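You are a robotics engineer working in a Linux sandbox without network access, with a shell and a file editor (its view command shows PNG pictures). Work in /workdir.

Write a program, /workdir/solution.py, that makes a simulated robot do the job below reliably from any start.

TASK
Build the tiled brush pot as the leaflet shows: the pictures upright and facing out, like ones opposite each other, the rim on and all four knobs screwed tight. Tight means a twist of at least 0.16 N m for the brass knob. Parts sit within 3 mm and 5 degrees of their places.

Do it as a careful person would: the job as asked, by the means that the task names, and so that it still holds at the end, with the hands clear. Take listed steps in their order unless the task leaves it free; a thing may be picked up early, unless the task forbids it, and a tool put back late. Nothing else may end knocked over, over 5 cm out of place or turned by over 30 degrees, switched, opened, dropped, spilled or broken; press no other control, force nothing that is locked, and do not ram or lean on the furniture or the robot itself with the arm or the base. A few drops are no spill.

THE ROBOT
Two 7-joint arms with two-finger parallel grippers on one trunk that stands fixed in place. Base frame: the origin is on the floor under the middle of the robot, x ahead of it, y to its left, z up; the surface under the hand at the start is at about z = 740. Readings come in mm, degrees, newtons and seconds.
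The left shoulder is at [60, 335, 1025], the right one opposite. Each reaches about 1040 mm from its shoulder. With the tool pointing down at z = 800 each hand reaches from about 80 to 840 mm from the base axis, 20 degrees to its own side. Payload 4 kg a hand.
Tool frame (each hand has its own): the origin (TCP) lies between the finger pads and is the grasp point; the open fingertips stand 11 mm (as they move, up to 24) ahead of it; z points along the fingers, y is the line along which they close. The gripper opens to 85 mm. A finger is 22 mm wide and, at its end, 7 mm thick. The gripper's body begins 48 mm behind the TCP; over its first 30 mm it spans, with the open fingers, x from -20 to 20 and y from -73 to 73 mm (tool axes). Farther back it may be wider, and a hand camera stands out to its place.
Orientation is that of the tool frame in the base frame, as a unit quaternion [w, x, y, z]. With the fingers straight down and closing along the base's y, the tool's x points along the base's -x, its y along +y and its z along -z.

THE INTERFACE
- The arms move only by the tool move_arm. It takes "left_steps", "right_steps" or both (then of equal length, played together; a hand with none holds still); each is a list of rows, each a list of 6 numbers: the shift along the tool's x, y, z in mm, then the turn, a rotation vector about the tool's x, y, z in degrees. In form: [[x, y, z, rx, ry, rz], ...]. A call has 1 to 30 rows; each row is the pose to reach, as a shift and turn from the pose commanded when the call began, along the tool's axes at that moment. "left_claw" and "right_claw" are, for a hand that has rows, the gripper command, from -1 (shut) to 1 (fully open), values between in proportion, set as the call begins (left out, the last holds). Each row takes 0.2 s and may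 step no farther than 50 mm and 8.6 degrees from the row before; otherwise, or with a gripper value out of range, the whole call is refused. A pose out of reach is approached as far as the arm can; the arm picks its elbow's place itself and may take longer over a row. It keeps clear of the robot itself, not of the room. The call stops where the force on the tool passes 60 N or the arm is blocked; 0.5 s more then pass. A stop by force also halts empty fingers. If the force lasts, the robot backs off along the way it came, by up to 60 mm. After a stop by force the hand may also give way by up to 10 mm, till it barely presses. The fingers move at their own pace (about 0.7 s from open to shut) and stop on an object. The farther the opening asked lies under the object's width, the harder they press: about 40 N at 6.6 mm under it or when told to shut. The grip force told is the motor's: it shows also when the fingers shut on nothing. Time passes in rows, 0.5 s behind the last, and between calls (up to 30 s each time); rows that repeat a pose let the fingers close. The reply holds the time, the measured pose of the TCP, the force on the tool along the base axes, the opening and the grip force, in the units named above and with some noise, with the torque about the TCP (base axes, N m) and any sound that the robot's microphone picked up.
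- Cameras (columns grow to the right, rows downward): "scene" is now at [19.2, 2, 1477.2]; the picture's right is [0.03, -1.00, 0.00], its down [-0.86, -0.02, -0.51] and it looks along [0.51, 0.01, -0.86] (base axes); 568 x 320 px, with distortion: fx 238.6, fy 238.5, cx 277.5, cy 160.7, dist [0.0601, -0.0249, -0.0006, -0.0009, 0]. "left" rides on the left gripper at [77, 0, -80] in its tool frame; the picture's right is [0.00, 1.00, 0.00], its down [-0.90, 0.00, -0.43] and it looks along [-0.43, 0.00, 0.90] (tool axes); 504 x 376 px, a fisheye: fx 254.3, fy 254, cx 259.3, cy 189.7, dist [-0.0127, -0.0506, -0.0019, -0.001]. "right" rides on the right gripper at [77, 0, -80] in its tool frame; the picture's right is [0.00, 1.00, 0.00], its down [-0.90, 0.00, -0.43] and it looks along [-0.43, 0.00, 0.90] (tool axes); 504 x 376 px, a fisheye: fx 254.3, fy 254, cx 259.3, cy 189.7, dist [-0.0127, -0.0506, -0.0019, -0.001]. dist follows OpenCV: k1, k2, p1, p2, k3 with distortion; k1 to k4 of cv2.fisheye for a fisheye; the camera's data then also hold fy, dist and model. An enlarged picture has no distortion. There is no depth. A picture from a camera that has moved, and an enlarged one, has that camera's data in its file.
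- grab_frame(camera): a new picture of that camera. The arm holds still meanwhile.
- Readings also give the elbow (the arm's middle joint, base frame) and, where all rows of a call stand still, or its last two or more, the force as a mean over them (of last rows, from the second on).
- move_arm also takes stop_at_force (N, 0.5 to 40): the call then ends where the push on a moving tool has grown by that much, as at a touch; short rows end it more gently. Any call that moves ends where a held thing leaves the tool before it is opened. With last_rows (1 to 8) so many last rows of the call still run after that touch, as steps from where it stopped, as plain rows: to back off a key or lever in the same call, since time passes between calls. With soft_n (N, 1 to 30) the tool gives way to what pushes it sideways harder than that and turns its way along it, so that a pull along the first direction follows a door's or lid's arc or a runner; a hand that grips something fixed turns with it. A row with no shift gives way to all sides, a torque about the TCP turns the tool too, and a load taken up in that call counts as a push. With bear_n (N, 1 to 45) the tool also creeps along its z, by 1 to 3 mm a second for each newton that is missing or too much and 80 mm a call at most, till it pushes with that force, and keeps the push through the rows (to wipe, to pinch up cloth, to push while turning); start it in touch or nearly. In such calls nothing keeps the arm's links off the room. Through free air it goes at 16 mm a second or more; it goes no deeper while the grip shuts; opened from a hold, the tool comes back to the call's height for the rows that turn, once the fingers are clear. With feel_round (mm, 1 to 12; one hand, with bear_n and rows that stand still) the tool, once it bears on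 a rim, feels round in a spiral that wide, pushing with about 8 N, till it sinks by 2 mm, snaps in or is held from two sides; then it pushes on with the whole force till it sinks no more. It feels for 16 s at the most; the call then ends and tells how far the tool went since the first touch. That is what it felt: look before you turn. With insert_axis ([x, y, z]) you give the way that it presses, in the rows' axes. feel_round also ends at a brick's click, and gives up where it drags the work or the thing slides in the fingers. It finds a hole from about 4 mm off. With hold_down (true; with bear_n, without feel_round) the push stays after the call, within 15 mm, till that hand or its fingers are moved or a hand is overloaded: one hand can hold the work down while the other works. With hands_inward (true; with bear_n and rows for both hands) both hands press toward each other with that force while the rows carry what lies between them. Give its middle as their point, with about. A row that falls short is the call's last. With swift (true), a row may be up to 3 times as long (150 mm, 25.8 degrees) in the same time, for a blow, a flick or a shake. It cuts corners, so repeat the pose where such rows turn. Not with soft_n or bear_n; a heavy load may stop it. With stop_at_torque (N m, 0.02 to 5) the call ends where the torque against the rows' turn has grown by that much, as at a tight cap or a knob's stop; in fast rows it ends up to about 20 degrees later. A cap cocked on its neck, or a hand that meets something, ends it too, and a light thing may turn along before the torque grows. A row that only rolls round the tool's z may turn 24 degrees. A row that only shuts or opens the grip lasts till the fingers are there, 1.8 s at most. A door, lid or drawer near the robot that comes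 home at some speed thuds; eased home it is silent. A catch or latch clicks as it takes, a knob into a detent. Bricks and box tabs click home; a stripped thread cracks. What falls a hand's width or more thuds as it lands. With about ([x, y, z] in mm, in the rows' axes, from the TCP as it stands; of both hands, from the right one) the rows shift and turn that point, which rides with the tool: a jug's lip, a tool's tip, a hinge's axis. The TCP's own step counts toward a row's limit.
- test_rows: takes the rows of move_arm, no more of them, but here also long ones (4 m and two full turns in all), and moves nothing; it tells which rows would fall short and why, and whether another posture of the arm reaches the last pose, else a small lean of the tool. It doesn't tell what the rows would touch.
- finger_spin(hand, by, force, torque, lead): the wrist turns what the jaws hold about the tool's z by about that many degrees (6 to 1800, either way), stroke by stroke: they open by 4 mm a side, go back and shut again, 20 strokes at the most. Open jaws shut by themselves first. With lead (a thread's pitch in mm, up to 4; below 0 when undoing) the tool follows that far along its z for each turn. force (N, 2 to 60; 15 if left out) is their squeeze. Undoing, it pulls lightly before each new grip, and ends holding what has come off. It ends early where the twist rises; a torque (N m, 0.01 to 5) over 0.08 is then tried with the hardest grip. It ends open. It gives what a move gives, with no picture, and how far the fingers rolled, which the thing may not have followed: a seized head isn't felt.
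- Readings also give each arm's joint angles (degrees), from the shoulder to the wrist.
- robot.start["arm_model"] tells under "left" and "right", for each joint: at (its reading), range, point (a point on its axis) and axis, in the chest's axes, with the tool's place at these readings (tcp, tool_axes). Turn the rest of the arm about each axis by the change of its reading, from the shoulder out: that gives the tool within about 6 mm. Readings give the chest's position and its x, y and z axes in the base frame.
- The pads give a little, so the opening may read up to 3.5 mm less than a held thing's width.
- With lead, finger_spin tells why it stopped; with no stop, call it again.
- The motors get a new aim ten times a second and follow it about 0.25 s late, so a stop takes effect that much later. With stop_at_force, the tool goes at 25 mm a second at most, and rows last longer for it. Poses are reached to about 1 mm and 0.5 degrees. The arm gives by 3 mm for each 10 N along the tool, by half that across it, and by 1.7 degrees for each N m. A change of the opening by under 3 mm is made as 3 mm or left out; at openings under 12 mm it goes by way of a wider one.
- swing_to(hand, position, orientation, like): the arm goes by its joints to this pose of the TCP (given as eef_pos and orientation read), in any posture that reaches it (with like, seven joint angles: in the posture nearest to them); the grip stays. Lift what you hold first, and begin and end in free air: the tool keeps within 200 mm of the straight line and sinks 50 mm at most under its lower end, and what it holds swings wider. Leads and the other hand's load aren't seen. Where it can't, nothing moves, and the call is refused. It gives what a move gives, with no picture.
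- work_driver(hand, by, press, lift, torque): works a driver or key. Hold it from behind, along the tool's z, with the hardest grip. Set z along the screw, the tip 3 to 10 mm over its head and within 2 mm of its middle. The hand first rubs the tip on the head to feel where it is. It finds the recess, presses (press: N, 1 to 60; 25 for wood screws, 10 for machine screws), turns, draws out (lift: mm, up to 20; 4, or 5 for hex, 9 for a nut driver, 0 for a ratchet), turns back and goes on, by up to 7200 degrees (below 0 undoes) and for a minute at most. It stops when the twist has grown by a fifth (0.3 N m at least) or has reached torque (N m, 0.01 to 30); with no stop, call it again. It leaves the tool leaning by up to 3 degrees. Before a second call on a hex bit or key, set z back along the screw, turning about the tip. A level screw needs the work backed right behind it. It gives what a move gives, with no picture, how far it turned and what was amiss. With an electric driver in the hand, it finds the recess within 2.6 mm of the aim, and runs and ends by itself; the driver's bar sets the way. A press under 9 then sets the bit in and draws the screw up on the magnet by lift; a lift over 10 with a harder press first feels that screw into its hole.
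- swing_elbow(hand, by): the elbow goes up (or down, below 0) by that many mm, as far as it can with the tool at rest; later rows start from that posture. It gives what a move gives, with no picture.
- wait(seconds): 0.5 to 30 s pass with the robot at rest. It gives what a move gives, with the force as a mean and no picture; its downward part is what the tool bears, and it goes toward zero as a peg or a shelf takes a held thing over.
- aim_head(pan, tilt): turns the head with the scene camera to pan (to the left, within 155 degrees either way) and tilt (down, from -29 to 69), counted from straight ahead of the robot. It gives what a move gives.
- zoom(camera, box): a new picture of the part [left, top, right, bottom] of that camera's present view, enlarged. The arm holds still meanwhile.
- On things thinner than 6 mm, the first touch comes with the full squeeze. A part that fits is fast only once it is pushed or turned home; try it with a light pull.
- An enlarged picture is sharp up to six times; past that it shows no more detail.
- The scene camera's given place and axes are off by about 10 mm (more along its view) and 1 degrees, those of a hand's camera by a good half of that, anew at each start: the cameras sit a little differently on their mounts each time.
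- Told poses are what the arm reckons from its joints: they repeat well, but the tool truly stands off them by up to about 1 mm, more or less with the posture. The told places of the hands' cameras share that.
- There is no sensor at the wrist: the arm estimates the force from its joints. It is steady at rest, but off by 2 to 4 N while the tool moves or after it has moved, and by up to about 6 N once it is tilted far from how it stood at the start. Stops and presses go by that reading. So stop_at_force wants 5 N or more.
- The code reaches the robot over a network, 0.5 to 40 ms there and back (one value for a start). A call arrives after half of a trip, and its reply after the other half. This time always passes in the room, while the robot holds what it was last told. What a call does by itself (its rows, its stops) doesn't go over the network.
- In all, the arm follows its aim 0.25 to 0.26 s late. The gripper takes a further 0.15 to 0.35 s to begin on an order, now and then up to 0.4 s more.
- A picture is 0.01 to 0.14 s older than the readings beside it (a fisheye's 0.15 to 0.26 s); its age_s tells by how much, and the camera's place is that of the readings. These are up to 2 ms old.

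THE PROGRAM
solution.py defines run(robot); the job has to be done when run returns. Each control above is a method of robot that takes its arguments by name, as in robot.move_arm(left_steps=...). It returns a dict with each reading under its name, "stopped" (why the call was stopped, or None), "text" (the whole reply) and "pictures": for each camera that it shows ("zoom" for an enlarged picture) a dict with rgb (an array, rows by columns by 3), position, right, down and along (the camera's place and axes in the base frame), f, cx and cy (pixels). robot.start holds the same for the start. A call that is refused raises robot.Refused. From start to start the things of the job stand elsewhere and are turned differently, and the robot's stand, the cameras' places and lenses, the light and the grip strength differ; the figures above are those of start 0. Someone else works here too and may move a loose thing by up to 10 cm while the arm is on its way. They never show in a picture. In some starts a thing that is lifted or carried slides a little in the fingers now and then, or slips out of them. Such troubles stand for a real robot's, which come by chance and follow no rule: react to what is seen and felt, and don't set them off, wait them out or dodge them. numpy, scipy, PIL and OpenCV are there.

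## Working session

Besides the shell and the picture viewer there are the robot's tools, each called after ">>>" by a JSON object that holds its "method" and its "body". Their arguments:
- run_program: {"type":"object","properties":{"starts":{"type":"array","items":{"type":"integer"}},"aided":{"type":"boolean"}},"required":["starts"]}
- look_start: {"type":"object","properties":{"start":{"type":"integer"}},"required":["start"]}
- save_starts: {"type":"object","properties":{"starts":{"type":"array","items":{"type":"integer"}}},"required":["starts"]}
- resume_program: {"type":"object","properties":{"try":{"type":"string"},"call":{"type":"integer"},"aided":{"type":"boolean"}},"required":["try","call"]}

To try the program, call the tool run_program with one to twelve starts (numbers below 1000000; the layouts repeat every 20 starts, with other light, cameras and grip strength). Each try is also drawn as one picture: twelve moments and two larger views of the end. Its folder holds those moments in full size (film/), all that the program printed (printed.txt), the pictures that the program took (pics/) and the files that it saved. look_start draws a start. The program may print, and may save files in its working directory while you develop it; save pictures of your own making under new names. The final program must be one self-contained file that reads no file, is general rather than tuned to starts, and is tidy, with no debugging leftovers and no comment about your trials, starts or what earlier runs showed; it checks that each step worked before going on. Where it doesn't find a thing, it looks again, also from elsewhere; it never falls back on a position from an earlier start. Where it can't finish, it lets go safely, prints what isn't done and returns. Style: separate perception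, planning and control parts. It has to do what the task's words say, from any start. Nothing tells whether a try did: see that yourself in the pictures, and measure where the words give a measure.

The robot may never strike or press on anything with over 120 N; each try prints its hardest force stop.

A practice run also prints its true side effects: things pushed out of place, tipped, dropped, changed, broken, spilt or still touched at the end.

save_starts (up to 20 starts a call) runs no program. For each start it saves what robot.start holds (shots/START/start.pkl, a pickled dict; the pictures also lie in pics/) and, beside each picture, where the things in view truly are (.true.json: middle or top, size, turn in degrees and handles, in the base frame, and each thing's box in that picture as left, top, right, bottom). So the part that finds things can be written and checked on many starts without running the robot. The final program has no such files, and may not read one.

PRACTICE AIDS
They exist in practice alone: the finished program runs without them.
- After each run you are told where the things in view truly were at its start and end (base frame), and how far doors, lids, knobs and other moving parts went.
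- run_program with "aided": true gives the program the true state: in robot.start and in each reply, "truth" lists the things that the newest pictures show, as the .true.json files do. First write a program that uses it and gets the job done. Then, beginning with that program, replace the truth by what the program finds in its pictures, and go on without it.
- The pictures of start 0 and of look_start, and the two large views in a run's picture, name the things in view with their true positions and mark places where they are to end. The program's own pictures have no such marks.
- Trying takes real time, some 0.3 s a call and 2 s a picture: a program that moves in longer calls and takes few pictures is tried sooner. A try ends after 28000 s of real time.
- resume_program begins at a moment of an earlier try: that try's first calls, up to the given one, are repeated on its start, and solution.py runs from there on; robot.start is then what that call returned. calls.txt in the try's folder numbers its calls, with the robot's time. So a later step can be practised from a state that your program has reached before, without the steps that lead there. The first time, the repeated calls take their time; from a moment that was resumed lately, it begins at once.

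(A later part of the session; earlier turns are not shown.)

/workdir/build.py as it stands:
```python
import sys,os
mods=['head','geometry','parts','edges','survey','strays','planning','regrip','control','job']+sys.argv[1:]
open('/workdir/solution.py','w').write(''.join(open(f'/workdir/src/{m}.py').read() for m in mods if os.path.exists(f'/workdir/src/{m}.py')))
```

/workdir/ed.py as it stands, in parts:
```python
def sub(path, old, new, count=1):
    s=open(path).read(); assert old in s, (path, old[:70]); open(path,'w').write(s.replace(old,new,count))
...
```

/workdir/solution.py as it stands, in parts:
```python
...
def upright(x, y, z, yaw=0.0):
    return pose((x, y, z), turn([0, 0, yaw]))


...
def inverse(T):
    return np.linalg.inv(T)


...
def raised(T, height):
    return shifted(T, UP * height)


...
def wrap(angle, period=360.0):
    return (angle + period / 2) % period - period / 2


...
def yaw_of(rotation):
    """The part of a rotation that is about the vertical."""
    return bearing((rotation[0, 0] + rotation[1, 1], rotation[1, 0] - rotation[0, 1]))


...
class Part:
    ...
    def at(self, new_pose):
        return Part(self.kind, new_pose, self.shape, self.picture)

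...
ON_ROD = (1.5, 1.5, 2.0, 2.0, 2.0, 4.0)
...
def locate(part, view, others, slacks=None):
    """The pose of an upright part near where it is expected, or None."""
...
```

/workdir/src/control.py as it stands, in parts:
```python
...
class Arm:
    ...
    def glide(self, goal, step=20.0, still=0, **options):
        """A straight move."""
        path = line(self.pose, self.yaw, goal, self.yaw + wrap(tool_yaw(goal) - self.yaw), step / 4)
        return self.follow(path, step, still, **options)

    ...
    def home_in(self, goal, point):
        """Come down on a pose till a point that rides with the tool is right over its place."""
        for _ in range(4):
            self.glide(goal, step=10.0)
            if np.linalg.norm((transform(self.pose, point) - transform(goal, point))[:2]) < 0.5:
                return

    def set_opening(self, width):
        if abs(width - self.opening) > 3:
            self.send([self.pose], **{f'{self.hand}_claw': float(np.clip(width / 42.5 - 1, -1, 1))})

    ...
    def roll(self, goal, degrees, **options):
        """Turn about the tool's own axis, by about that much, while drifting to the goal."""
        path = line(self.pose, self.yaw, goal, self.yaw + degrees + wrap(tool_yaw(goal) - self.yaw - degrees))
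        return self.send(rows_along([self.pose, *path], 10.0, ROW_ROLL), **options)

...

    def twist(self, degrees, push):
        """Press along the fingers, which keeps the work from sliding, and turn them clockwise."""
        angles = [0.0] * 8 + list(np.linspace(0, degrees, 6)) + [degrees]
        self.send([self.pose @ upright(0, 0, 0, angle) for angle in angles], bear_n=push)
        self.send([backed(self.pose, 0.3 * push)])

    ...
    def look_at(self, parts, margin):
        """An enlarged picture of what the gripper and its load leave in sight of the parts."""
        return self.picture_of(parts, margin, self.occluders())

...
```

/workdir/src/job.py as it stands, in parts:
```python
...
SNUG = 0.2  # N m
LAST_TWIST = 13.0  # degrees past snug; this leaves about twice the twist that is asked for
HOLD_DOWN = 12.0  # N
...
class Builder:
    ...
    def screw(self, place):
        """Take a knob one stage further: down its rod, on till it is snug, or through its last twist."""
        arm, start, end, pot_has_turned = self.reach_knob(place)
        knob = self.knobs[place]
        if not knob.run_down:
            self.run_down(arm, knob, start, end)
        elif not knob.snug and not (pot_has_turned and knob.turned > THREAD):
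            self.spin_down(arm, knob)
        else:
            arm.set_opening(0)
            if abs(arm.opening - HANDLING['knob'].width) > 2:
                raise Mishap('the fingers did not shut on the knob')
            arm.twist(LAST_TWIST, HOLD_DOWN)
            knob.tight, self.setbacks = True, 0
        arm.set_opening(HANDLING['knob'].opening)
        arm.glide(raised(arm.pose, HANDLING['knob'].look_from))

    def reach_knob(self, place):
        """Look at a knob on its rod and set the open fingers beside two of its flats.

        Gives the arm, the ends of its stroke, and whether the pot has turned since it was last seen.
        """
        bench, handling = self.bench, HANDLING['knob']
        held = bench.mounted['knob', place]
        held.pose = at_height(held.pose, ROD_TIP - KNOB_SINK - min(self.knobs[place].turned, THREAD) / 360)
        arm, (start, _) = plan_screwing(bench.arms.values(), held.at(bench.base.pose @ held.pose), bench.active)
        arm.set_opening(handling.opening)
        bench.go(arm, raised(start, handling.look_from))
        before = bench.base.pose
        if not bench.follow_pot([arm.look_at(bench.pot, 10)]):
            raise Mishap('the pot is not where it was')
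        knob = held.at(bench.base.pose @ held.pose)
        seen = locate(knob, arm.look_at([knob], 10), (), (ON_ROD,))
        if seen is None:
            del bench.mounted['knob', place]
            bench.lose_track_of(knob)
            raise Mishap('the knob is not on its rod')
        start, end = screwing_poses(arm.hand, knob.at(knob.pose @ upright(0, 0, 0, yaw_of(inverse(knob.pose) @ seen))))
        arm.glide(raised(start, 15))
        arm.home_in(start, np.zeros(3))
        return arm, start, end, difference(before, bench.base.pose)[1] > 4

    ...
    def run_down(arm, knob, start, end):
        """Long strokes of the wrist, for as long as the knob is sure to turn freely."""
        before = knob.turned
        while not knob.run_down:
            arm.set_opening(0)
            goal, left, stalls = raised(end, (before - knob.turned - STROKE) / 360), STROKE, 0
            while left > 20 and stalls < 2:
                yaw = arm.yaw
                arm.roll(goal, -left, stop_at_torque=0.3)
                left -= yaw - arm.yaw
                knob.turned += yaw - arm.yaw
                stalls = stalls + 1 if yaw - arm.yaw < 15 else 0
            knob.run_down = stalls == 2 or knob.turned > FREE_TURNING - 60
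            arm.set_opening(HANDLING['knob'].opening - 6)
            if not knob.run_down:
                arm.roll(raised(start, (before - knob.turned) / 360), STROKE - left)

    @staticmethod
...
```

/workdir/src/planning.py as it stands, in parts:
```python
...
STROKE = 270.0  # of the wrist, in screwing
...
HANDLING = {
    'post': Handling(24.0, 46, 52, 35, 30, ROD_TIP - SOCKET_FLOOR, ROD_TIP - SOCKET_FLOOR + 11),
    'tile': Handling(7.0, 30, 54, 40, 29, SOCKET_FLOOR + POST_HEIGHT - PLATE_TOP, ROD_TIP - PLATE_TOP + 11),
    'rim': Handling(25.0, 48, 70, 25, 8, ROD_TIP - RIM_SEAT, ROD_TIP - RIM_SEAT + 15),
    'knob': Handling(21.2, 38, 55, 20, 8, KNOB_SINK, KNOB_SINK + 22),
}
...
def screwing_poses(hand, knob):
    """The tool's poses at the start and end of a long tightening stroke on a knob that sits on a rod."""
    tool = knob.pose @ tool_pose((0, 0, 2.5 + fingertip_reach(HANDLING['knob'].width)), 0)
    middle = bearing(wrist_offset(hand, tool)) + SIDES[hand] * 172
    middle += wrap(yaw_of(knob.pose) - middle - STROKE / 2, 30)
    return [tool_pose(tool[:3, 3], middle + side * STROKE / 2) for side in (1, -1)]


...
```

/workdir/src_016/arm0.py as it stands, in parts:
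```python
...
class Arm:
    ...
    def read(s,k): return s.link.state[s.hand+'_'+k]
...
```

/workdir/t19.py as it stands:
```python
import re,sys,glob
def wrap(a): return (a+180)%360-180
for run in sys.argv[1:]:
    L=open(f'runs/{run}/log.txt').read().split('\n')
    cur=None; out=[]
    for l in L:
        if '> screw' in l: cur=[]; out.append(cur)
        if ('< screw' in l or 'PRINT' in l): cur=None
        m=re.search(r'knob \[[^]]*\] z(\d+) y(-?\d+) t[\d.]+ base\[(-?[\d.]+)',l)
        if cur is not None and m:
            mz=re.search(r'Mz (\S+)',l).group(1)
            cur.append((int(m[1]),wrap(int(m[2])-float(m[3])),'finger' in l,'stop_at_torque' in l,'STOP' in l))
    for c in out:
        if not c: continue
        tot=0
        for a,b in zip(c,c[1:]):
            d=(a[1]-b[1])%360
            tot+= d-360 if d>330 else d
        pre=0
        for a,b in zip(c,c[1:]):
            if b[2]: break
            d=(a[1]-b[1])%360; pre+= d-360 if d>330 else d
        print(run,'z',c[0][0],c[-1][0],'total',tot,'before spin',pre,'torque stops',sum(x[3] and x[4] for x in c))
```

```bash
cd /workdir && python - <<'E'
from ed import *
sub('src/control.py','''    def twist(self, degrees, push):''','''    def grip_flats(self):
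        """Try the grip at several turns of the wrist, and take it where the fingers shut farthest."""
        opening, tries = self.opening, []
        for tool in [self.pose @ upright(0, 0, 0, angle) for angle in range(0, 48, 8)]:
            self.glide(tool)
            self.set_opening(0)
            tries.append((self.opening, tool))
            self.set_opening(opening)
        self.home_in(min(reversed(tries), key=lambda one: one[0])[1], np.zeros(3))
        self.set_opening(0)

    def twist(self, degrees, push):''')
sub('src/job.py','''            arm.set_opening(0)
            if abs(arm.opening - HANDLING['knob'].width) > 2:''','''            arm.grip_flats()
            if abs(arm.opening - HANDLING['knob'].width) > 2:''')
sub('src/job.py','''set the open fingers beside two of its flats.''','''set the open fingers beside it.''')
sub('src/job.py','''        start, end = screwing_poses(arm.hand, knob.at(knob.pose @ upright(0, 0, 0, yaw_of(inverse(knob.pose) @ seen))))
''','''        start, end = screwing_poses(arm.hand, knob)
''')
sub('src/job.py','''        seen = locate(knob, arm.look_at([knob], 10), (), (ON_ROD,))
        if seen is None:''','''        if locate(knob, arm.look_at([knob], 10), (), (ON_ROD,)) is None:''')
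sub('src/job.py','''            arm.set_opening(HANDLING['knob'].opening - 6)
            if not knob.run_down:
                arm.roll(raised(start, (before - knob.turned) / 360), STROKE - left)
''','''            arm.set_opening(HANDLING['knob'].opening)
            if not knob.run_down:
                arm.roll(raised(start, (before - knob.turned) / 360), STROKE - left)
                arm.home_in(raised(start, (before - knob.turned) / 360), np.zeros(3))
''')
sub('src/planning.py','''    middle += wrap(yaw_of(knob.pose) - middle - STROKE / 2, 30)
''','')
sub('src/job.py',"LAST_TWIST = 13.0","LAST_TWIST = 12.0")
E
python build.py debug && python -c "import ast;ast.parse(open('solution.py').read())"
```

```text
(no output)
```

>>> {"method": "run_program", "body": {"starts": [21,23,24,33,37,20,22,32,34,36,25,35], "aided": true}}

```text
start 21: the program ran to its end; ended at 313 s after 191 calls; force stops 0; side effects: none; picture: runs/024_start21/film.png
truly, at the start (base frame, mm): pot base middle [530.0, -121.0, 809.0], turned 20.0 degrees; grooved post middle [329.0, 22.0, 804.0], turned -75.0 degrees; tall fish tile middle [377.0, -300.0, 802.0], turned -102.0 degrees; grooved post middle [389.0, 37.0, 804.0], turned 15.0 degrees; tall flower tile middle [438.0, -313.0, 802.0], turned -102.0 degrees; grooved post middle [449.0, 53.0, 804.0], turned -75.0 degrees; tall fish tile middle [499.0, -326.0, 802.0], turned -102.0 degrees; grooved post middle [509.0, 68.0, 804.0], turned -165.0 degrees; tall flower tile middle [559.0, -339.0, 802.0], turned -102.0 degrees; square rim middle [535.0, 301.0, 746.0], turned -101.0 degrees; brass knob middle [425.0, -436.0, 749.0], turned 41.0 degrees; brass knob middle [530.0, -540.0, 749.0], turned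 -64.0 degrees; brass knob middle [341.0, -166.0, 749.0], turned -36.0 degrees; brass knob middle [698.0, -419.0, 749.0], turned 7.0 degrees; peg stand middle [419.0, 45.0, 757.0], turned -75.0 degrees; tile rack middle [468.0, -319.0, 759.0], turned -102.0 degrees
truly, at the end (base frame, mm): pot base middle [530.0, -121.0, 809.0], turned 20.0 degrees; grooved post middle [355.0, -105.0, 752.0], turned -17.0 degrees; tall fish tile middle [377.0, -300.0, 802.0], turned -102.0 degrees; grooved post middle [503.0, -179.0, 804.0], turned 20.0 degrees; tall flower tile middle [438.0, -313.0, 802.0], turned -102.0 degrees; grooved post middle [449.0, 52.0, 804.0], turned -75.0 degrees; tall fish tile middle [499.0, -326.0, 802.0], turned -102.0 degrees; grooved post middle [588.0, -148.0, 804.0], turned 110.0 degrees; tall flower tile middle [559.0, -339.0, 802.0], turned -102.0 degrees; square rim middle [535.0, 301.0, 746.0], turned -101.0 degrees; brass knob middle [425.0, -436.0, 749.0], turned 41.0 degrees; brass knob middle [530.0, -540.0, 749.0], turned -64.0 degrees; brass knob middle [340.0, -167.0, 749.0], turned -35.0 degrees; brass knob middle [698.0, -419.0, 749.0], turned 7.0 degrees; unfired teal cup middle [419.0, 580.0, 762.0], turned -95.0 degrees; unfired yellow dish middle [421.0, 490.0, 750.0], turned -95.0 degrees
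[94|155] Looking again: the post slipped out of the fingers.
[154|250] Looking again: the post slipped out of the fingers.
all('test_rows', **self.rows(poses[1:]))['text']
                                      ~~~~~~~~~~~~~~^^^^^^^^^^^^^^^^^^^^^^^^^^^^^^^^^^^^^
  File "solution.py", line 2373, in call
    log('     ', name[:6], hand[0], len(k.get(hand + '_steps', [])), {a: b for a, b in k.items() if 'steps' not in a and a not in ('hand', 'like', 'position', 'orientation')}, g('eef_pos'), 'F', g('force'), 'w', g('grip_width'), 'g', g('grip_force').round(), 'j', g('joint angles').astype(int), 'Mz', g('moment')[2], 'STOP' if r['stopped'] else '', near(r, g('eef_pos')))
                                                                                                                                                                                ~^^^^^^^^^^^
  File "solution.py", line 2372, in <lambda>
    g = lambda n: np.array(r[f'{hand}_{n}'])
                           ~^^^^^^^^^^^^^^^
KeyError: 'left_eef_pos'

end t 311.2 calls 191 pictures 66 cpu 34

start 23: the program ran to its end; ended at 1817 s after 798 calls; force stops 0; side effects: none; picture: runs/024_start23/film.png
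truly, at the start (base frame, mm): pot base middle [454.0, 84.0, 809.0], turned -89.0 degrees; grooved post middle [447.0, 227.0, 804.0], turned -94.0 degrees; tall fish tile middle [487.0, -241.0, 802.0], turned -86.0 degrees; grooved post middle [509.0, 222.0, 804.0], turned -4.0 degrees; tall flower tile middle [548.0, -236.0, 802.0], turned -86.0 degrees; grooved post middle [571.0, 218.0, 804.0], turned -94.0 degrees; tall fish tile middle [610.0, -231.0, 802.0], turned -86.0 degrees; grooved post middle [633.0, 213.0, 804.0], turned 176.0 degrees; tall flower tile middle [672.0, -226.0, 802.0], turned -86.0 degrees; square rim middle [663.0, 32.0, 746.0], turned 169.0 degrees; brass knob middle [790.0, -244.0, 749.0], turned -178.0 degrees; brass knob middle [421.0, -14.0, 749.0], turned -52.0 degrees; brass knob middle [706.0, -332.0, 749.0], turned -102.0 degrees; brass knob middle [578.0, -104.0, 749.0], turned 175.0 degrees; tile rack middle [579.0, -234.0, 759.0], turned -86.0 degrees; peg stand middle [540.0, 220.0, 757.0], turned -94.0 degrees
truly, at the end (base frame, mm): pot base middle [453.0, 84.0, 809.0], turned -92.0 degrees; grooved post middle [410.0, 131.0, 804.0], turned -93.0 degrees; tall fish tile middle [498.0, 82.0, 807.0], turned 88.0 degrees; grooved post middle [406.0, 41.0, 804.0], turned -2.0 degrees; tall flower tile middle [455.0, 128.0, 807.0], turned 177.0 degrees; grooved post middle [500.0, 127.0, 804.0], turned 178.0 degrees; tall fish tile middle [408.0, 86.0, 807.0], turned -93.0 degrees; grooved post middle [496.0, 37.0, 804.0], turned 88.0 degrees; tall flower tile middle [450.0, 39.0, 807.0], turned -3.0 degrees; square rim middle [453.0, 84.0, 863.0], turned 177.0 degrees; brass knob middle [410.0, 131.0, 878.0], turned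 -122.0 degrees; brass knob middle [496.0, 37.0, 878.0], turned -36.0 degrees; brass knob middle [406.0, 41.0, 878.0], turned -60.0 degrees; brass knob middle [500.0, 127.0, 878.0], turned 176.0 degrees; unfired yellow dish middle [434.0, 590.0, 750.0], turned -83.0 degrees; unfired yellow dish middle [521.0, 590.0, 750.0], turned -95.0 degrees
end t 1816.7 calls 798 pictures 117 cpu 95

start 24: the program ran to its end; ended at 1885 s after 812 calls; force stops 0; side effects: none; picture: runs/024_start24/film.png
truly, at the start (base frame, mm): pot base middle [596.0, -17.0, 809.0], turned 25.0 degrees; grooved post middle [411.0, 151.0, 804.0], turned -87.0 degrees; tall fish tile middle [483.0, -269.0, 802.0], turned -102.0 degrees; grooved post middle [473.0, 154.0, 804.0], turned 3.0 degrees; tall flower tile middle [544.0, -282.0, 802.0], turned -102.0 degrees; grooved post middle [535.0, 157.0, 804.0], turned -87.0 degrees; tall fish tile middle [605.0, -294.0, 802.0], turned -102.0 degrees; grooved post middle [597.0, 160.0, 804.0], turned -177.0 degrees; tall flower tile middle [665.0, -307.0, 802.0], turned -102.0 degrees; square rim middle [633.0, 305.0, 746.0], turned -45.0 degrees; brass knob middle [634.0, -165.0, 749.0], turned 100.0 degrees; brass knob middle [392.0, -415.0, 749.0], turned 88.0 degrees; brass knob middle [467.0, -94.0, 749.0], turned 163.0 degrees; brass knob middle [747.0, -349.0, 749.0], turned 53.0 degrees; tile rack middle [574.0, -288.0, 759.0], turned -102.0 degrees; peg stand middle [504.0, 156.0, 757.0], turned -87.0 degrees
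truly, at the end (base frame, mm): pot base middle [596.0, -21.0, 809.0], turned 27.0 degrees; grooved post middle [656.0, -41.0, 804.0], turned 117.0 degrees; tall fish tile middle [636.0, -1.0, 807.0], turned 117.0 degrees; grooved post middle [576.0, -81.0, 804.0], turned 28.0 degrees; tall flower tile middle [576.0, 19.0, 807.0], turned -154.0 degrees; grooved post middle [536.0, -1.0, 804.0], turned -64.0 degrees; tall fish tile middle [556.0, -41.0, 807.0], turned -64.0 degrees; grooved post middle [616.0, 39.0, 804.0], turned -153.0 degrees; tall flower tile middle [616.0, -60.0, 807.0], turned 27.0 degrees; square rim middle [595.0, -22.0, 863.0], turned -63.0 degrees; brass knob middle [575.0, -82.0, 878.0], turned 91.0 degrees; brass knob middle [535.0, -1.0, 878.0], turned 118.0 degrees; brass knob middle [656.0, -41.0, 878.0], turned -175.0 degrees; brass knob middle [616.0, 39.0, 878.0], turned 55.0 degrees; unfired yellow dish middle [434.0, 540.0, 750.0], turned -83.0 degrees; unfired teal cup middle [519.0, 630.0, 762.0], turned -95.0 degrees
end t 1884.7 calls 812 pictures 116 cpu 108

start 33: the program ran to its end; ended at 358 s after 221 calls; force stops 0; side effects: none; picture: runs/024_start33/film.png
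truly, at the start (base frame, mm): pot base middle [594.0, -7.0, 809.0], turned 8.0 degrees; grooved post middle [524.0, 181.0, 804.0], turned -88.0 degrees; tall fish tile middle [432.0, -154.0, 802.0], turned -90.0 degrees; grooved post middle [586.0, 183.0, 804.0], turned 2.0 degrees; tall flower tile middle [494.0, -154.0, 802.0], turned -90.0 degrees; grooved post middle [647.0, 186.0, 804.0], turned -88.0 degrees; tall fish tile middle [556.0, -154.0, 802.0], turned -90.0 degrees; grooved post middle [709.0, 188.0, 804.0], turned -178.0 degrees; tall flower tile middle [618.0, -155.0, 802.0], turned -90.0 degrees; square rim middle [617.0, 394.0, 746.0], turned 98.0 degrees; brass knob middle [626.0, -326.0, 749.0], turned -28.0 degrees; brass knob middle [744.0, -118.0, 749.0], turned 47.0 degrees; brass knob middle [695.0, -194.0, 749.0], turned 83.0 degrees; brass knob middle [539.0, -386.0, 749.0], turned 86.0 degrees; tile rack middle [525.0, -154.0, 759.0], turned -90.0 degrees; peg stand middle [616.0, 184.0, 757.0], turned -88.0 degrees
truly, at the end (base frame, mm): pot base middle [594.0, -7.0, 809.0], turned 8.0 degrees; grooved post middle [619.0, 101.0, 752.0], turned 103.0 degrees; tall fish tile middle [432.0, -154.0, 802.0], turned -90.0 degrees; grooved post middle [556.0, -58.0, 804.0], turned 8.0 degrees; tall flower tile middle [494.0, -154.0, 802.0], turned -90.0 degrees; grooved post middle [633.0, 44.0, 804.0], turned -172.0 degrees; tall fish tile middle [556.0, -154.0, 802.0], turned -90.0 degrees; grooved post middle [645.0, -45.0, 804.0], turned 98.0 degrees; tall flower tile middle [618.0, -155.0, 802.0], turned -90.0 degrees; square rim middle [617.0, 394.0, 746.0], turned 98.0 degrees; brass knob middle [626.0, -326.0, 749.0],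 turned -28.0 degrees; brass knob middle [744.0, -118.0, 749.0], turned 47.0 degrees; brass knob middle [695.0, -194.0, 749.0], turned 83.0 degrees; brass knob middle [539.0, -386.0, 749.0], turned 86.0 degrees; unfired yellow dish middle [434.0, 590.0, 750.0], turned -83.0 degrees; unfired yellow dish middle [521.0, 590.0, 750.0], turned -95.0 degrees
[117|187] Looking again: the post slipped out of the fingers.
[179|287] Looking again: the post slipped out of the fingers.
all('test_rows', **self.rows(poses[1:]))['text']
                                      ~~~~~~~~~~~~~~^^^^^^^^^^^^^^^^^^^^^^^^^^^^^^^^^^^^^
  File "solution.py", line 2373, in call
    log('     ', name[:6], hand[0], len(k.get(hand + '_steps', [])), {a: b for a, b in k.items() if 'steps' not in a and a not in ('hand', 'like', 'position', 'orientation')}, g('eef_pos'), 'F', g('force'), 'w', g('grip_width'), 'g', g('grip_force').round(), 'j', g('joint angles').astype(int), 'Mz', g('moment')[2], 'STOP' if r['stopped'] else '', near(r, g('eef_pos')))
                                                                                                                                                                                ~^^^^^^^^^^^
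  File "solution.py", line 2372, in <lambda>
    g = lambda n: np.array(r[f'{hand}_{n}'])
                           ~^^^^^^^^^^^^^^^
KeyError: 'left_eef_pos'

end t 358.0 calls 221 pictures 75 cpu 35

start 37: the program did not end by itself; ended at 983 s after 525 calls; force stops 0; side effects: none; picture: runs/024_start37/film.png
truly, at the start (base frame, mm): pot base middle [576.0, -54.0, 809.0], turned -66.0 degrees; grooved post middle [466.0, 117.0, 804.0], turned -99.0 degrees; tall fish tile middle [393.0, -235.0, 802.0], turned -87.0 degrees; grooved post middle [527.0, 107.0, 804.0], turned -9.0 degrees; tall flower tile middle [455.0, -232.0, 802.0], turned -87.0 degrees; grooved post middle [589.0, 98.0, 804.0], turned -99.0 degrees; tall fish tile middle [517.0, -229.0, 802.0], turned -87.0 degrees; grooved post middle [650.0, 89.0, 804.0], turned 171.0 degrees; tall flower tile middle [578.0, -226.0, 802.0], turned -87.0 degrees; square rim middle [589.0, 241.0, 746.0], turned -177.0 degrees; brass knob middle [353.0, -118.0, 749.0], turned -128.0 degrees; brass knob middle [586.0, -442.0, 749.0], turned -44.0 degrees; brass knob middle [469.0, -493.0, 749.0], turned 33.0 degrees; brass knob middle [667.0, -259.0, 749.0], turned 118.0 degrees; tile rack middle [486.0, -231.0, 759.0], turned -87.0 degrees; peg stand middle [558.0, 103.0, 757.0], turned -99.0 degrees
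truly, at the end (base frame, mm): pot base middle [578.0, -56.0, 809.0], turned -65.0 degrees; grooved post middle [600.0, 4.0, 804.0], turned -155.0 degrees; tall fish tile middle [618.0, -37.0, 807.0], turned 115.0 degrees; grooved post middle [638.0, -77.0, 804.0], turned 115.0 degrees; tall flower tile middle [559.0, -15.0, 807.0], turned -155.0 degrees; grooved post middle [556.0, -115.0, 804.0], turned 26.0 degrees; tall fish tile middle [537.0, -74.0, 807.0], turned -65.0 degrees; grooved post middle [518.0, -34.0, 804.0], turned -66.0 degrees; tall flower tile middle [597.0, -95.0, 807.0], turned 25.0 degrees; square rim middle [578.0, -56.0, 863.0], turned 116.0 degrees; brass knob middle [316.0, -93.0, 749.0], turned -143.0 degrees; brass knob middle [586.0, -442.0, 749.0], turned -44.0 degrees; brass knob middle [469.0, -493.0, 749.0], turned 33.0 degrees; brass knob middle [556.0, -115.0, 878.0], turned 113.0 degrees; peg stand middle [558.0, 103.0, 757.0], turned -99.0 degrees; tile rack middle [485.0, -231.0, 759.0], turned -87.0 degrees
[35|59] Looking again: move_arm was refused: row 15 steps farther than a row can; nothing moved.
[506|958] Looking again: the knob slipped out of the fingers.

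start 20: the simulator could not run this start; take another

start 22: the program ran to its end; ended at 1569 s after 728 calls; force stops 0; side effects: none; picture: runs/024_start22/film.png
truly, at the start (base frame, mm): pot base middle [408.0, 59.0, 809.0], turned -124.0 degrees; grooved post middle [354.0, 230.0, 804.0], turned -94.0 degrees; tall fish tile middle [368.0, -253.0, 802.0], turned -81.0 degrees; grooved post middle [416.0, 226.0, 804.0], turned -4.0 degrees; tall flower tile middle [429.0, -243.0, 802.0], turned -81.0 degrees; grooved post middle [478.0, 222.0, 804.0], turned -94.0 degrees; tall fish tile middle [490.0, -233.0, 802.0], turned -81.0 degrees; grooved post middle [540.0, 218.0, 804.0], turned 176.0 degrees; tall flower tile middle [551.0, -223.0, 802.0], turned -81.0 degrees; square rim middle [662.0, 330.0, 746.0], turned -84.0 degrees; brass knob middle [652.0, -292.0, 749.0], turned -81.0 degrees; brass knob middle [525.0, -77.0, 749.0], turned 78.0 degrees; brass knob middle [651.0, -176.0, 749.0], turned -120.0 degrees; brass knob middle [563.0, -336.0, 749.0], turned 65.0 degrees; peg stand middle [447.0, 224.0, 757.0], turned -94.0 degrees; tile rack middle [459.0, -238.0, 759.0], turned -81.0 degrees
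truly, at the end (base frame, mm): pot base middle [407.0, 57.0, 809.0], turned -124.0 degrees; grooved post middle [345.0, 45.0, 804.0], turned -36.0 degrees; tall fish tile middle [433.0, 94.0, 807.0], turned 146.0 degrees; grooved post middle [419.0, -5.0, 804.0], turned 57.0 degrees; tall flower tile middle [371.0, 82.0, 807.0], turned -124.0 degrees; grooved post middle [396.0, 120.0, 804.0], turned -124.0 degrees; tall fish tile middle [382.0, 20.0, 807.0], turned -34.0 degrees; grooved post middle [470.0, 69.0, 804.0], turned 146.0 degrees; tall flower tile middle [444.0, 32.0, 807.0], turned 55.0 degrees; square rim middle [408.0, 57.0, 863.0], turned -124.0 degrees; brass knob middle [419.0, -5.0, 878.0], turned -62.0 degrees; brass knob middle [470.0, 69.0, 878.0], turned 62.0 degrees; brass knob middle [661.0, -223.0, 750.0], turned -109.0 degrees; brass knob middle [345.0, 45.0, 878.0], turned 110.0 degrees; unfired yellow dish middle [421.0, 590.0, 750.0], turned -95.0 degrees; unfired yellow dish middle [334.0, 590.0, 750.0], turned -83.0 degrees
[276|413] Looking again: the fingers did not shut on the rim.
[697|1496] Looking again: the knob slipped out of the fingers.
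ll('test_rows', **self.rows(poses[1:]))['text']
                                      ~~~~~~~~~~~~~~^^^^^^^^^^^^^^^^^^^^^^^^^^^^^^^^^^^^^
  File "solution.py", line 2373, in call
    log('     ', name[:6], hand[0], len(k.get(hand + '_steps', [])), {a: b for a, b in k.items() if 'steps' not in a and a not in ('hand', 'like', 'position', 'orientation')}, g('eef_pos'), 'F', g('force'), 'w', g('grip_width'), 'g', g('grip_force').round(), 'j', g('joint angles').astype(int), 'Mz', g('moment')[2], 'STOP' if r['stopped'] else '', near(r, g('eef_pos')))
                                                                                                                                                                                ~^^^^^^^^^^^
  File "solution.py", line 2372, in <lambda>
    g = lambda n: np.array(r[f'{hand}_{n}'])
                           ~^^^^^^^^^^^^^^^
KeyError: 'right_eef_pos'

end t 1568.1 calls 728 pictures 126 cpu 113

start 32: the simulator could not run this start; take another

start 34: the simulator could not run this start; take another

start 36: the program ran to its end; ended at 1880 s after 791 calls; force stops 0; side effects: none; picture: runs/024_start36/film.png
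truly, at the start (base frame, mm): pot base middle [506.0, 100.0, 809.0], turned 180.0 degrees; grooved post middle [303.0, 259.0, 804.0], turned -97.0 degrees; tall fish tile middle [393.0, -252.0, 802.0], turned -60.0 degrees; grooved post middle [364.0, 251.0, 804.0], turned -7.0 degrees; tall flower tile middle [446.0, -221.0, 802.0], turned -60.0 degrees; grooved post middle [426.0, 243.0, 804.0], turned -97.0 degrees; tall fish tile middle [500.0, -190.0, 802.0], turned -60.0 degrees; grooved post middle [487.0, 235.0, 804.0], turned 173.0 degrees; tall flower tile middle [554.0, -159.0, 802.0], turned -60.0 degrees; square rim middle [362.0, 399.0, 746.0], turned 13.0 degrees; brass knob middle [299.0, -139.0, 749.0], turned -63.0 degrees; brass knob middle [529.0, -67.0, 749.0], turned 21.0 degrees; brass knob middle [278.0, -62.0, 749.0], turned -53.0 degrees; brass knob middle [309.0, -261.0, 749.0], turned -144.0 degrees; tile rack middle [473.0, -205.0, 759.0], turned -60.0 degrees; peg stand middle [395.0, 247.0, 757.0], turned -97.0 degrees
truly, at the end (base frame, mm): pot base middle [503.0, 99.0, 809.0], turned 179.0 degrees; grooved post middle [459.0, 145.0, 804.0], turned -91.0 degrees; tall fish tile middle [504.0, 144.0, 807.0], turned 179.0 degrees; grooved post middle [548.0, 54.0, 804.0], turned 89.0 degrees; tall flower tile middle [548.0, 100.0, 807.0], turned 90.0 degrees; grooved post middle [457.0, 54.0, 804.0], turned 0.0 degrees; tall fish tile middle [503.0, 54.0, 807.0], turned 0.0 degrees; grooved post middle [548.0, 144.0, 804.0], turned 179.0 degrees; tall flower tile middle [458.0, 101.0, 807.0], turned -91.0 degrees; square rim middle [504.0, 99.0, 863.0], turned -1.0 degrees; brass knob middle [459.0, 145.0, 878.0], turned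 -64.0 degrees; brass knob middle [458.0, 55.0, 878.0], turned 0.0 degrees; brass knob middle [549.0, 144.0, 878.0], turned -35.0 degrees; brass knob middle [548.0, 54.0, 878.0], turned -128.0 degrees; unfired yellow dish middle [371.0, 640.0, 750.0], turned -95.0 degrees; unfired yellow dish middle [284.0, 640.0, 750.0], turned -83.0 degrees
end t 1879.5 calls 791 pictures 117 cpu 93

start 25: the program ran to its end; ended at 1891 s after 812 calls; force stops 0; side effects: none; picture: runs/024_start25/film.png
truly, at the start (base frame, mm): pot base middle [468.0, -141.0, 809.0], turned -176.0 degrees; grooved post middle [382.0, 62.0, 804.0], turned -111.0 degrees; tall fish tile middle [426.0, -306.0, 802.0], turned -89.0 degrees; grooved post middle [441.0, 41.0, 804.0], turned -21.0 degrees; tall flower tile middle [488.0, -305.0, 802.0], turned -89.0 degrees; grooved post middle [499.0, 19.0, 804.0], turned -111.0 degrees; tall fish tile middle [550.0, -304.0, 802.0], turned -89.0 degrees; grooved post middle [557.0, -3.0, 804.0], turned 159.0 degrees; tall flower tile middle [612.0, -303.0, 802.0], turned -89.0 degrees; square rim middle [432.0, 276.0, 746.0], turned -37.0 degrees; brass knob middle [551.0, -480.0, 749.0], turned 73.0 degrees; brass knob middle [578.0, -431.0, 749.0], turned -154.0 degrees; brass knob middle [447.0, -509.0, 749.0], turned 159.0 degrees; brass knob middle [667.0, -458.0, 749.0], turned 129.0 degrees; peg stand middle [470.0, 30.0, 757.0], turned -111.0 degrees; tile rack middle [519.0, -305.0, 759.0], turned -89.0 degrees
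truly, at the end (base frame, mm): pot base middle [459.0, -126.0, 809.0], turned 170.0 degrees; grooved post middle [511.0, -90.0, 804.0], turned 170.0 degrees; tall fish tile middle [503.0, -134.0, 807.0], turned 80.0 degrees; grooved post middle [406.0, -162.0, 804.0], turned -10.0 degrees; tall flower tile middle [467.0, -82.0, 807.0], turned 169.0 degrees; grooved post middle [422.0, -74.0, 804.0], turned -100.0 degrees; tall fish tile middle [415.0, -118.0, 807.0], turned -100.0 degrees; grooved post middle [495.0, -178.0, 804.0], turned 79.0 degrees; tall flower tile middle [450.0, -170.0, 807.0], turned -10.0 degrees; square rim middle [459.0, -127.0, 863.0], turned -100.0 degrees; brass knob middle [511.0, -89.0, 878.0], turned 85.0 degrees; brass knob middle [422.0, -74.0, 878.0], turned -162.0 degrees; brass knob middle [406.0, -163.0, 878.0], turned -164.0 degrees; brass knob middle [495.0, -178.0, 878.0], turned 137.0 degrees; unfired teal cup middle [469.0, 580.0, 762.0], turned -95.0 degrees; unfired yellow dish middle [384.0, 490.0, 750.0], turned -83.0 degrees
[423|810] Looking again: the fingers did not shut on the knob.
end t 1891.4 calls 812 pictures 125 cpu 125

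start 35: the program ran to its end; ended at 1854 s after 814 calls; force stops 0; side effects: none; picture: runs/024_start35/film.png
truly, at the start (base frame, mm): pot base middle [547.0, 28.0, 809.0], turned -94.0 degrees; grooved post middle [357.0, 187.0, 804.0], turned -96.0 degrees; tall fish tile middle [413.0, -276.0, 802.0], turned -108.0 degrees; grooved post middle [419.0, 180.0, 804.0], turned -6.0 degrees; tall flower tile middle [472.0, -295.0, 802.0], turned -108.0 degrees; grooved post middle [481.0, 174.0, 804.0], turned -96.0 degrees; tall fish tile middle [531.0, -314.0, 802.0], turned -108.0 degrees; grooved post middle [542.0, 168.0, 804.0], turned 174.0 degrees; tall flower tile middle [590.0, -334.0, 802.0], turned -108.0 degrees; square rim middle [530.0, 354.0, 746.0], turned -28.0 degrees; brass knob middle [433.0, -10.0, 749.0], turned -122.0 degrees; brass knob middle [516.0, -457.0, 749.0], turned -132.0 degrees; brass knob middle [405.0, -164.0, 749.0], turned 29.0 degrees; brass knob middle [622.0, -502.0, 749.0], turned -146.0 degrees; peg stand middle [450.0, 177.0, 757.0], turned -96.0 degrees; tile rack middle [501.0, -305.0, 759.0], turned -108.0 degrees
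truly, at the end (base frame, mm): pot base middle [547.0, 30.0, 809.0], turned -97.0 degrees; grooved post middle [497.0, -10.0, 804.0], turned -7.0 degrees; tall fish tile middle [592.0, 24.0, 807.0], turned 83.0 degrees; grooved post middle [587.0, -21.0, 804.0], turned 83.0 degrees; tall flower tile middle [541.0, -14.0, 807.0], turned -7.0 degrees; grooved post middle [508.0, 79.0, 804.0], turned -98.0 degrees; tall fish tile middle [502.0, 35.0, 807.0], turned -96.0 degrees; grooved post middle [598.0, 69.0, 804.0], turned 173.0 degrees; tall flower tile middle [553.0, 74.0, 807.0], turned 173.0 degrees; square rim middle [547.0, 29.0, 863.0], turned -97.0 degrees; brass knob middle [508.0, 79.0, 878.0], turned -156.0 degrees; brass knob middle [587.0, -20.0, 878.0], turned -97.0 degrees; brass knob middle [498.0, -10.0, 878.0], turned 23.0 degrees; brass knob middle [597.0, 69.0, 878.0], turned -99.0 degrees; unfired yellow dish middle [384.0, 540.0, 750.0], turned -83.0 degrees; unfired yellow dish middle [471.0, 540.0, 750.0], turned -95.0 degrees
end t 1854.1 calls 814 pictures 121 cpu 95
```

```bash
cd /workdir && ls runs | grep 024 && for d in runs/024_*; do echo "== $d"; ls $d | tr '\n' ' '; echo; tail -2 $d/calls.txt 2>/dev/null | cut -c1-200; grep -h "heard" $d/log.txt 2>/dev/null | cut -c1-170; done; python t19.py 024_start23 024_start24 024_start22 024_start36 024_start25 024_start35
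```

```text
024_start20
024_start21
024_start22
024_start23
024_start24
024_start25
024_start32
024_start33
024_start34
024_start35
024_start36
024_start37
== runs/024_start20
log.txt pics printed.txt solution.py 
== runs/024_start21
calls.txt dbg.pkl film film.png log.txt pics printed.txt solution.py 
190 311.2 s move_arm
191 313.0 s test_rows
[153|248]    ! move_arm ['heard: thud', 'stopped in row 6 (right hand): the held thing left the tool; the commanded pose is now the measured one']
== runs/024_start22
calls.txt dbg.pkl film film.png log.txt pics printed.txt solution.py 
727 1568.1 s move_arm
728 1568.9 s test_rows
[696|1494]    ! move_arm ['heard: thud', 'stopped in row 4 (right hand): the held thing left the tool; the commanded pose is now the measured one']
== runs/024_start23
calls.txt dbg.pkl film film.png log.txt pics printed.txt solution.py 
797 1812.9 s move_arm
798 1816.7 s move_arm
== runs/024_start24
calls.txt dbg.pkl film film.png log.txt pics printed.txt solution.py 
811 1880.9 s move_arm
812 1884.7 s move_arm
== runs/024_start25
calls.txt dbg.pkl film film.png log.txt pics printed.txt solution.py 
811 1888.7 s move_arm
812 1891.4 s move_arm
== runs/024_start32
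log.txt pics printed.txt solution.py 
== runs/024_start33
calls.txt dbg.pkl film film.png log.txt pics printed.txt solution.py 
220 358.0 s move_arm
221 358.4 s test_rows
[178|285]    ! move_arm ['heard: thud', 'stopped in row 5 (left hand): the held thing left the tool; the commanded pose is now the measured one']
== runs/024_start34
log.txt pics printed.txt solution.py 
== runs/024_start35
calls.txt dbg.pkl film film.png log.txt pics printed.txt solution.py 
813 1850.1 s move_arm
814 1854.1 s move_arm
== runs/024_start36
calls.txt dbg.pkl film film.png log.txt pics printed.txt solution.py 
790 1873.8 s move_arm
791 1879.5 s move_arm
== runs/024_start37
calls.txt film film.png log.txt pics printed.txt solution.py 
523 983.1 s move_arm
524 983.1 s zoom
[505|957]    ! move_arm ['heard: thud', 'stopped in row 5 (right hand): the held thing left the tool; the commanded pose is now the measured one']
024_start23 z 875 870 total 1609.0 before spin 1609.0 torque stops 1
024_start23 z 870 869 total 569.0 before spin 0.0 torque stops 0
024_start23 z 869 869 total 5.0 before spin 5.0 torque stops 0
024_start23 z 875 870 total 1619.0 before spin 1619.0 torque stops 0
024_start23 z 870 869 total 561.0 before spin 0.0 torque stops 0
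024_start23 z 869 869 total 3.0 before spin 3.0 torque stops 0
024_start23 z 875 870 total 1617.0 before spin 1617.0 torque stops 1
024_start23 z 870 869 total 549.0 before spin 0.0 torque stops 0
024_start23 z 869 869 total 4.0 before spin 0.0 torque stops 0
024_start23 z 869 869 total 11.0 before spin 11.0 torque stops 0
024_start23 z 875 870 total 1621.0 before spin 1621.0 torque stops 0
024_start23 z 870 869 total 551.0 before spin 0.0 torque stops 0
024_start23 z 869 869 total 6.0 before spin 6.0 torque stops 0
024_start24 z 875 870 total 1625.0 before spin 1625.0 torque stops 0
024_start24 z 870 869 total 544.0 before spin 0.0 torque stops 0
024_start24 z 869 869 total 3.0 before spin 3.0 torque stops 0
024_start24 z 875 870 total 1611.0 before spin 1611.0 torque stops 0
024_start24 z 870 869 total 560.0 before spin 0.0 torque stops 0
024_start24 z 869 869 total 1.0 before spin 1.0 torque stops 0
024_start24 z 875 870 total 1622.0 before spin 1622.0 torque stops 0
024_start24 z 870 869 total 547.0 before spin 0.0 torque stops 0
024_start24 z 869 869 total 4.0 before spin 4.0 torque stops 0
024_start24 z 875 870 total 1614.0 before spin 1614.0 torque stops 1
024_start24 z 870 869 total 554.0 before spin 0.0 torque stops 0
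024_start24 z 869 869 total 8.0 before spin 0.0 torque stops 0
024_start24 z 869 869 total 1.0 before spin 1.0 torque stops 0
024_start22 z 875 870 total 1627.0 before spin 1627.0 torque stops 0
024_start22 z 870 869 total 547.0 before spin 0.0 torque stops 0
024_start22 z 869 869 total 0.0 before spin 0.0 torque stops 0
024_start22 z 875 870 total 1634.0 before spin 1634.0 torque stops 0
024_start22 z 870 869 total 539.0 before spin 0.0 torque stops 0
024_start22 z 869 869 total 0.0 before spin 0.0 torque stops 0
024_start22 z 875 870 total 1617.0 before spin 1617.0 torque stops 0
024_start22 z 870 869 total 557.0 before spin 0.0 torque stops 0
024_start22 z 869 869 total 1.0 before spin 1.0 torque stops 0
024_start36 z 875 870 total 1613.0 before spin 1613.0 torque stops 0
024_start36 z 870 869 total 548.0 before spin 0.0 torque stops 0
024_start36 z 869 869 total 10.0 before spin 0.0 torque stops 0
024_start36 z 869 869 total 9.0 before spin 9.0 torque stops 0
024_start36 z 875 870 total 1629.0 before spin 1629.0 torque stops 1
024_start36 z 870 869 total 546.0 before spin 0.0 torque stops 0
024_start36 z 869 869 total 4.0 before spin 4.0 torque stops 0
024_start36 z 875 870 total 1621.0 before spin 1621.0 torque stops 2
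024_start36 z 870 869 total 548.0 before spin 0.0 torque stops 0
024_start36 z 869 869 total 7.0 before spin 0.0 torque stops 0
024_start36 z 869 869 total 7.0 before spin 7.0 torque stops 0
024_start36 z 875 870 total 1613.0 before spin 1613.0 torque stops 0
024_start36 z 870 869 total 554.0 before spin 0.0 torque stops 0
024_start36 z 869 869 total 3.0 before spin 0.0 torque stops 0
024_start36 z 869 869 total 7.0 before spin 7.0 torque stops 0
024_start25 z 875 870 total 1606.0 before spin 1606.0 torque stops 0
024_start25 z 870 869 total 551.0 before spin 0.0 torque stops 0
024_start25 z 869 869 total 10.0 before spin 0.0 torque stops 0
024_start25 z 869 869 total 9.0 before spin 9.0 torque stops 0
024_start25 z 875 870 total 1626.0 before spin 1626.0 torque stops 0
024_start25 z 870 869 total 548.0 before spin 0.0 torque stops 0
024_start25 z 869 869 total 0.0 before spin 0.0 torque stops 0
024_start25 z 875 870 total 1621.0 before spin 1621.0 torque stops 0
024_start25 z 870 869 total 551.0 before spin 0.0 torque stops 0
024_start25 z 869 869 total 9.0 before spin 9.0 torque stops 0
024_start25 z 875 870 total 1632.0 before spin 1632.0 torque stops 0
024_start25 z 870 869 total 541.0 before spin 0.0 torque stops 0
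024_start25 z 869 869 total 4.0 before spin 4.0 torque stops 0
024_start35 z 875 870 total 1622.0 before spin 1622.0 torque stops 0
024_start35 z 870 869 total 544.0 before spin 0.0 torque stops 0
024_start35 z 869 869 total 9.0 before spin 9.0 torque stops 0
024_start35 z 875 870 total 1617.0 before spin 1617.0 torque stops 1
024_start35 z 870 869 total 560.0 before spin 0.0 torque stops 0
024_start35 z 869 869 total 0.0 before spin 0.0 torque stops 0
024_start35 z 875 870 total 1590.0 before spin 1590.0 torque stops 0
024_start35 z 870 869 total 567.0 before spin 0.0 torque stops 0
024_start35 z 869 869 total 13.0 before spin 0.0 torque stops 0
024_start35 z 869 869 total 7.0 before spin 7.0 torque stops 0
024_start35 z 875 870 total 1627.0 before spin 1627.0 torque stops 0
024_start35 z 870 869 total 539.0 before spin 0.0 torque stops 0
024_start35 z 869 869 total 5.0 before spin 5.0 torque stops 0
```

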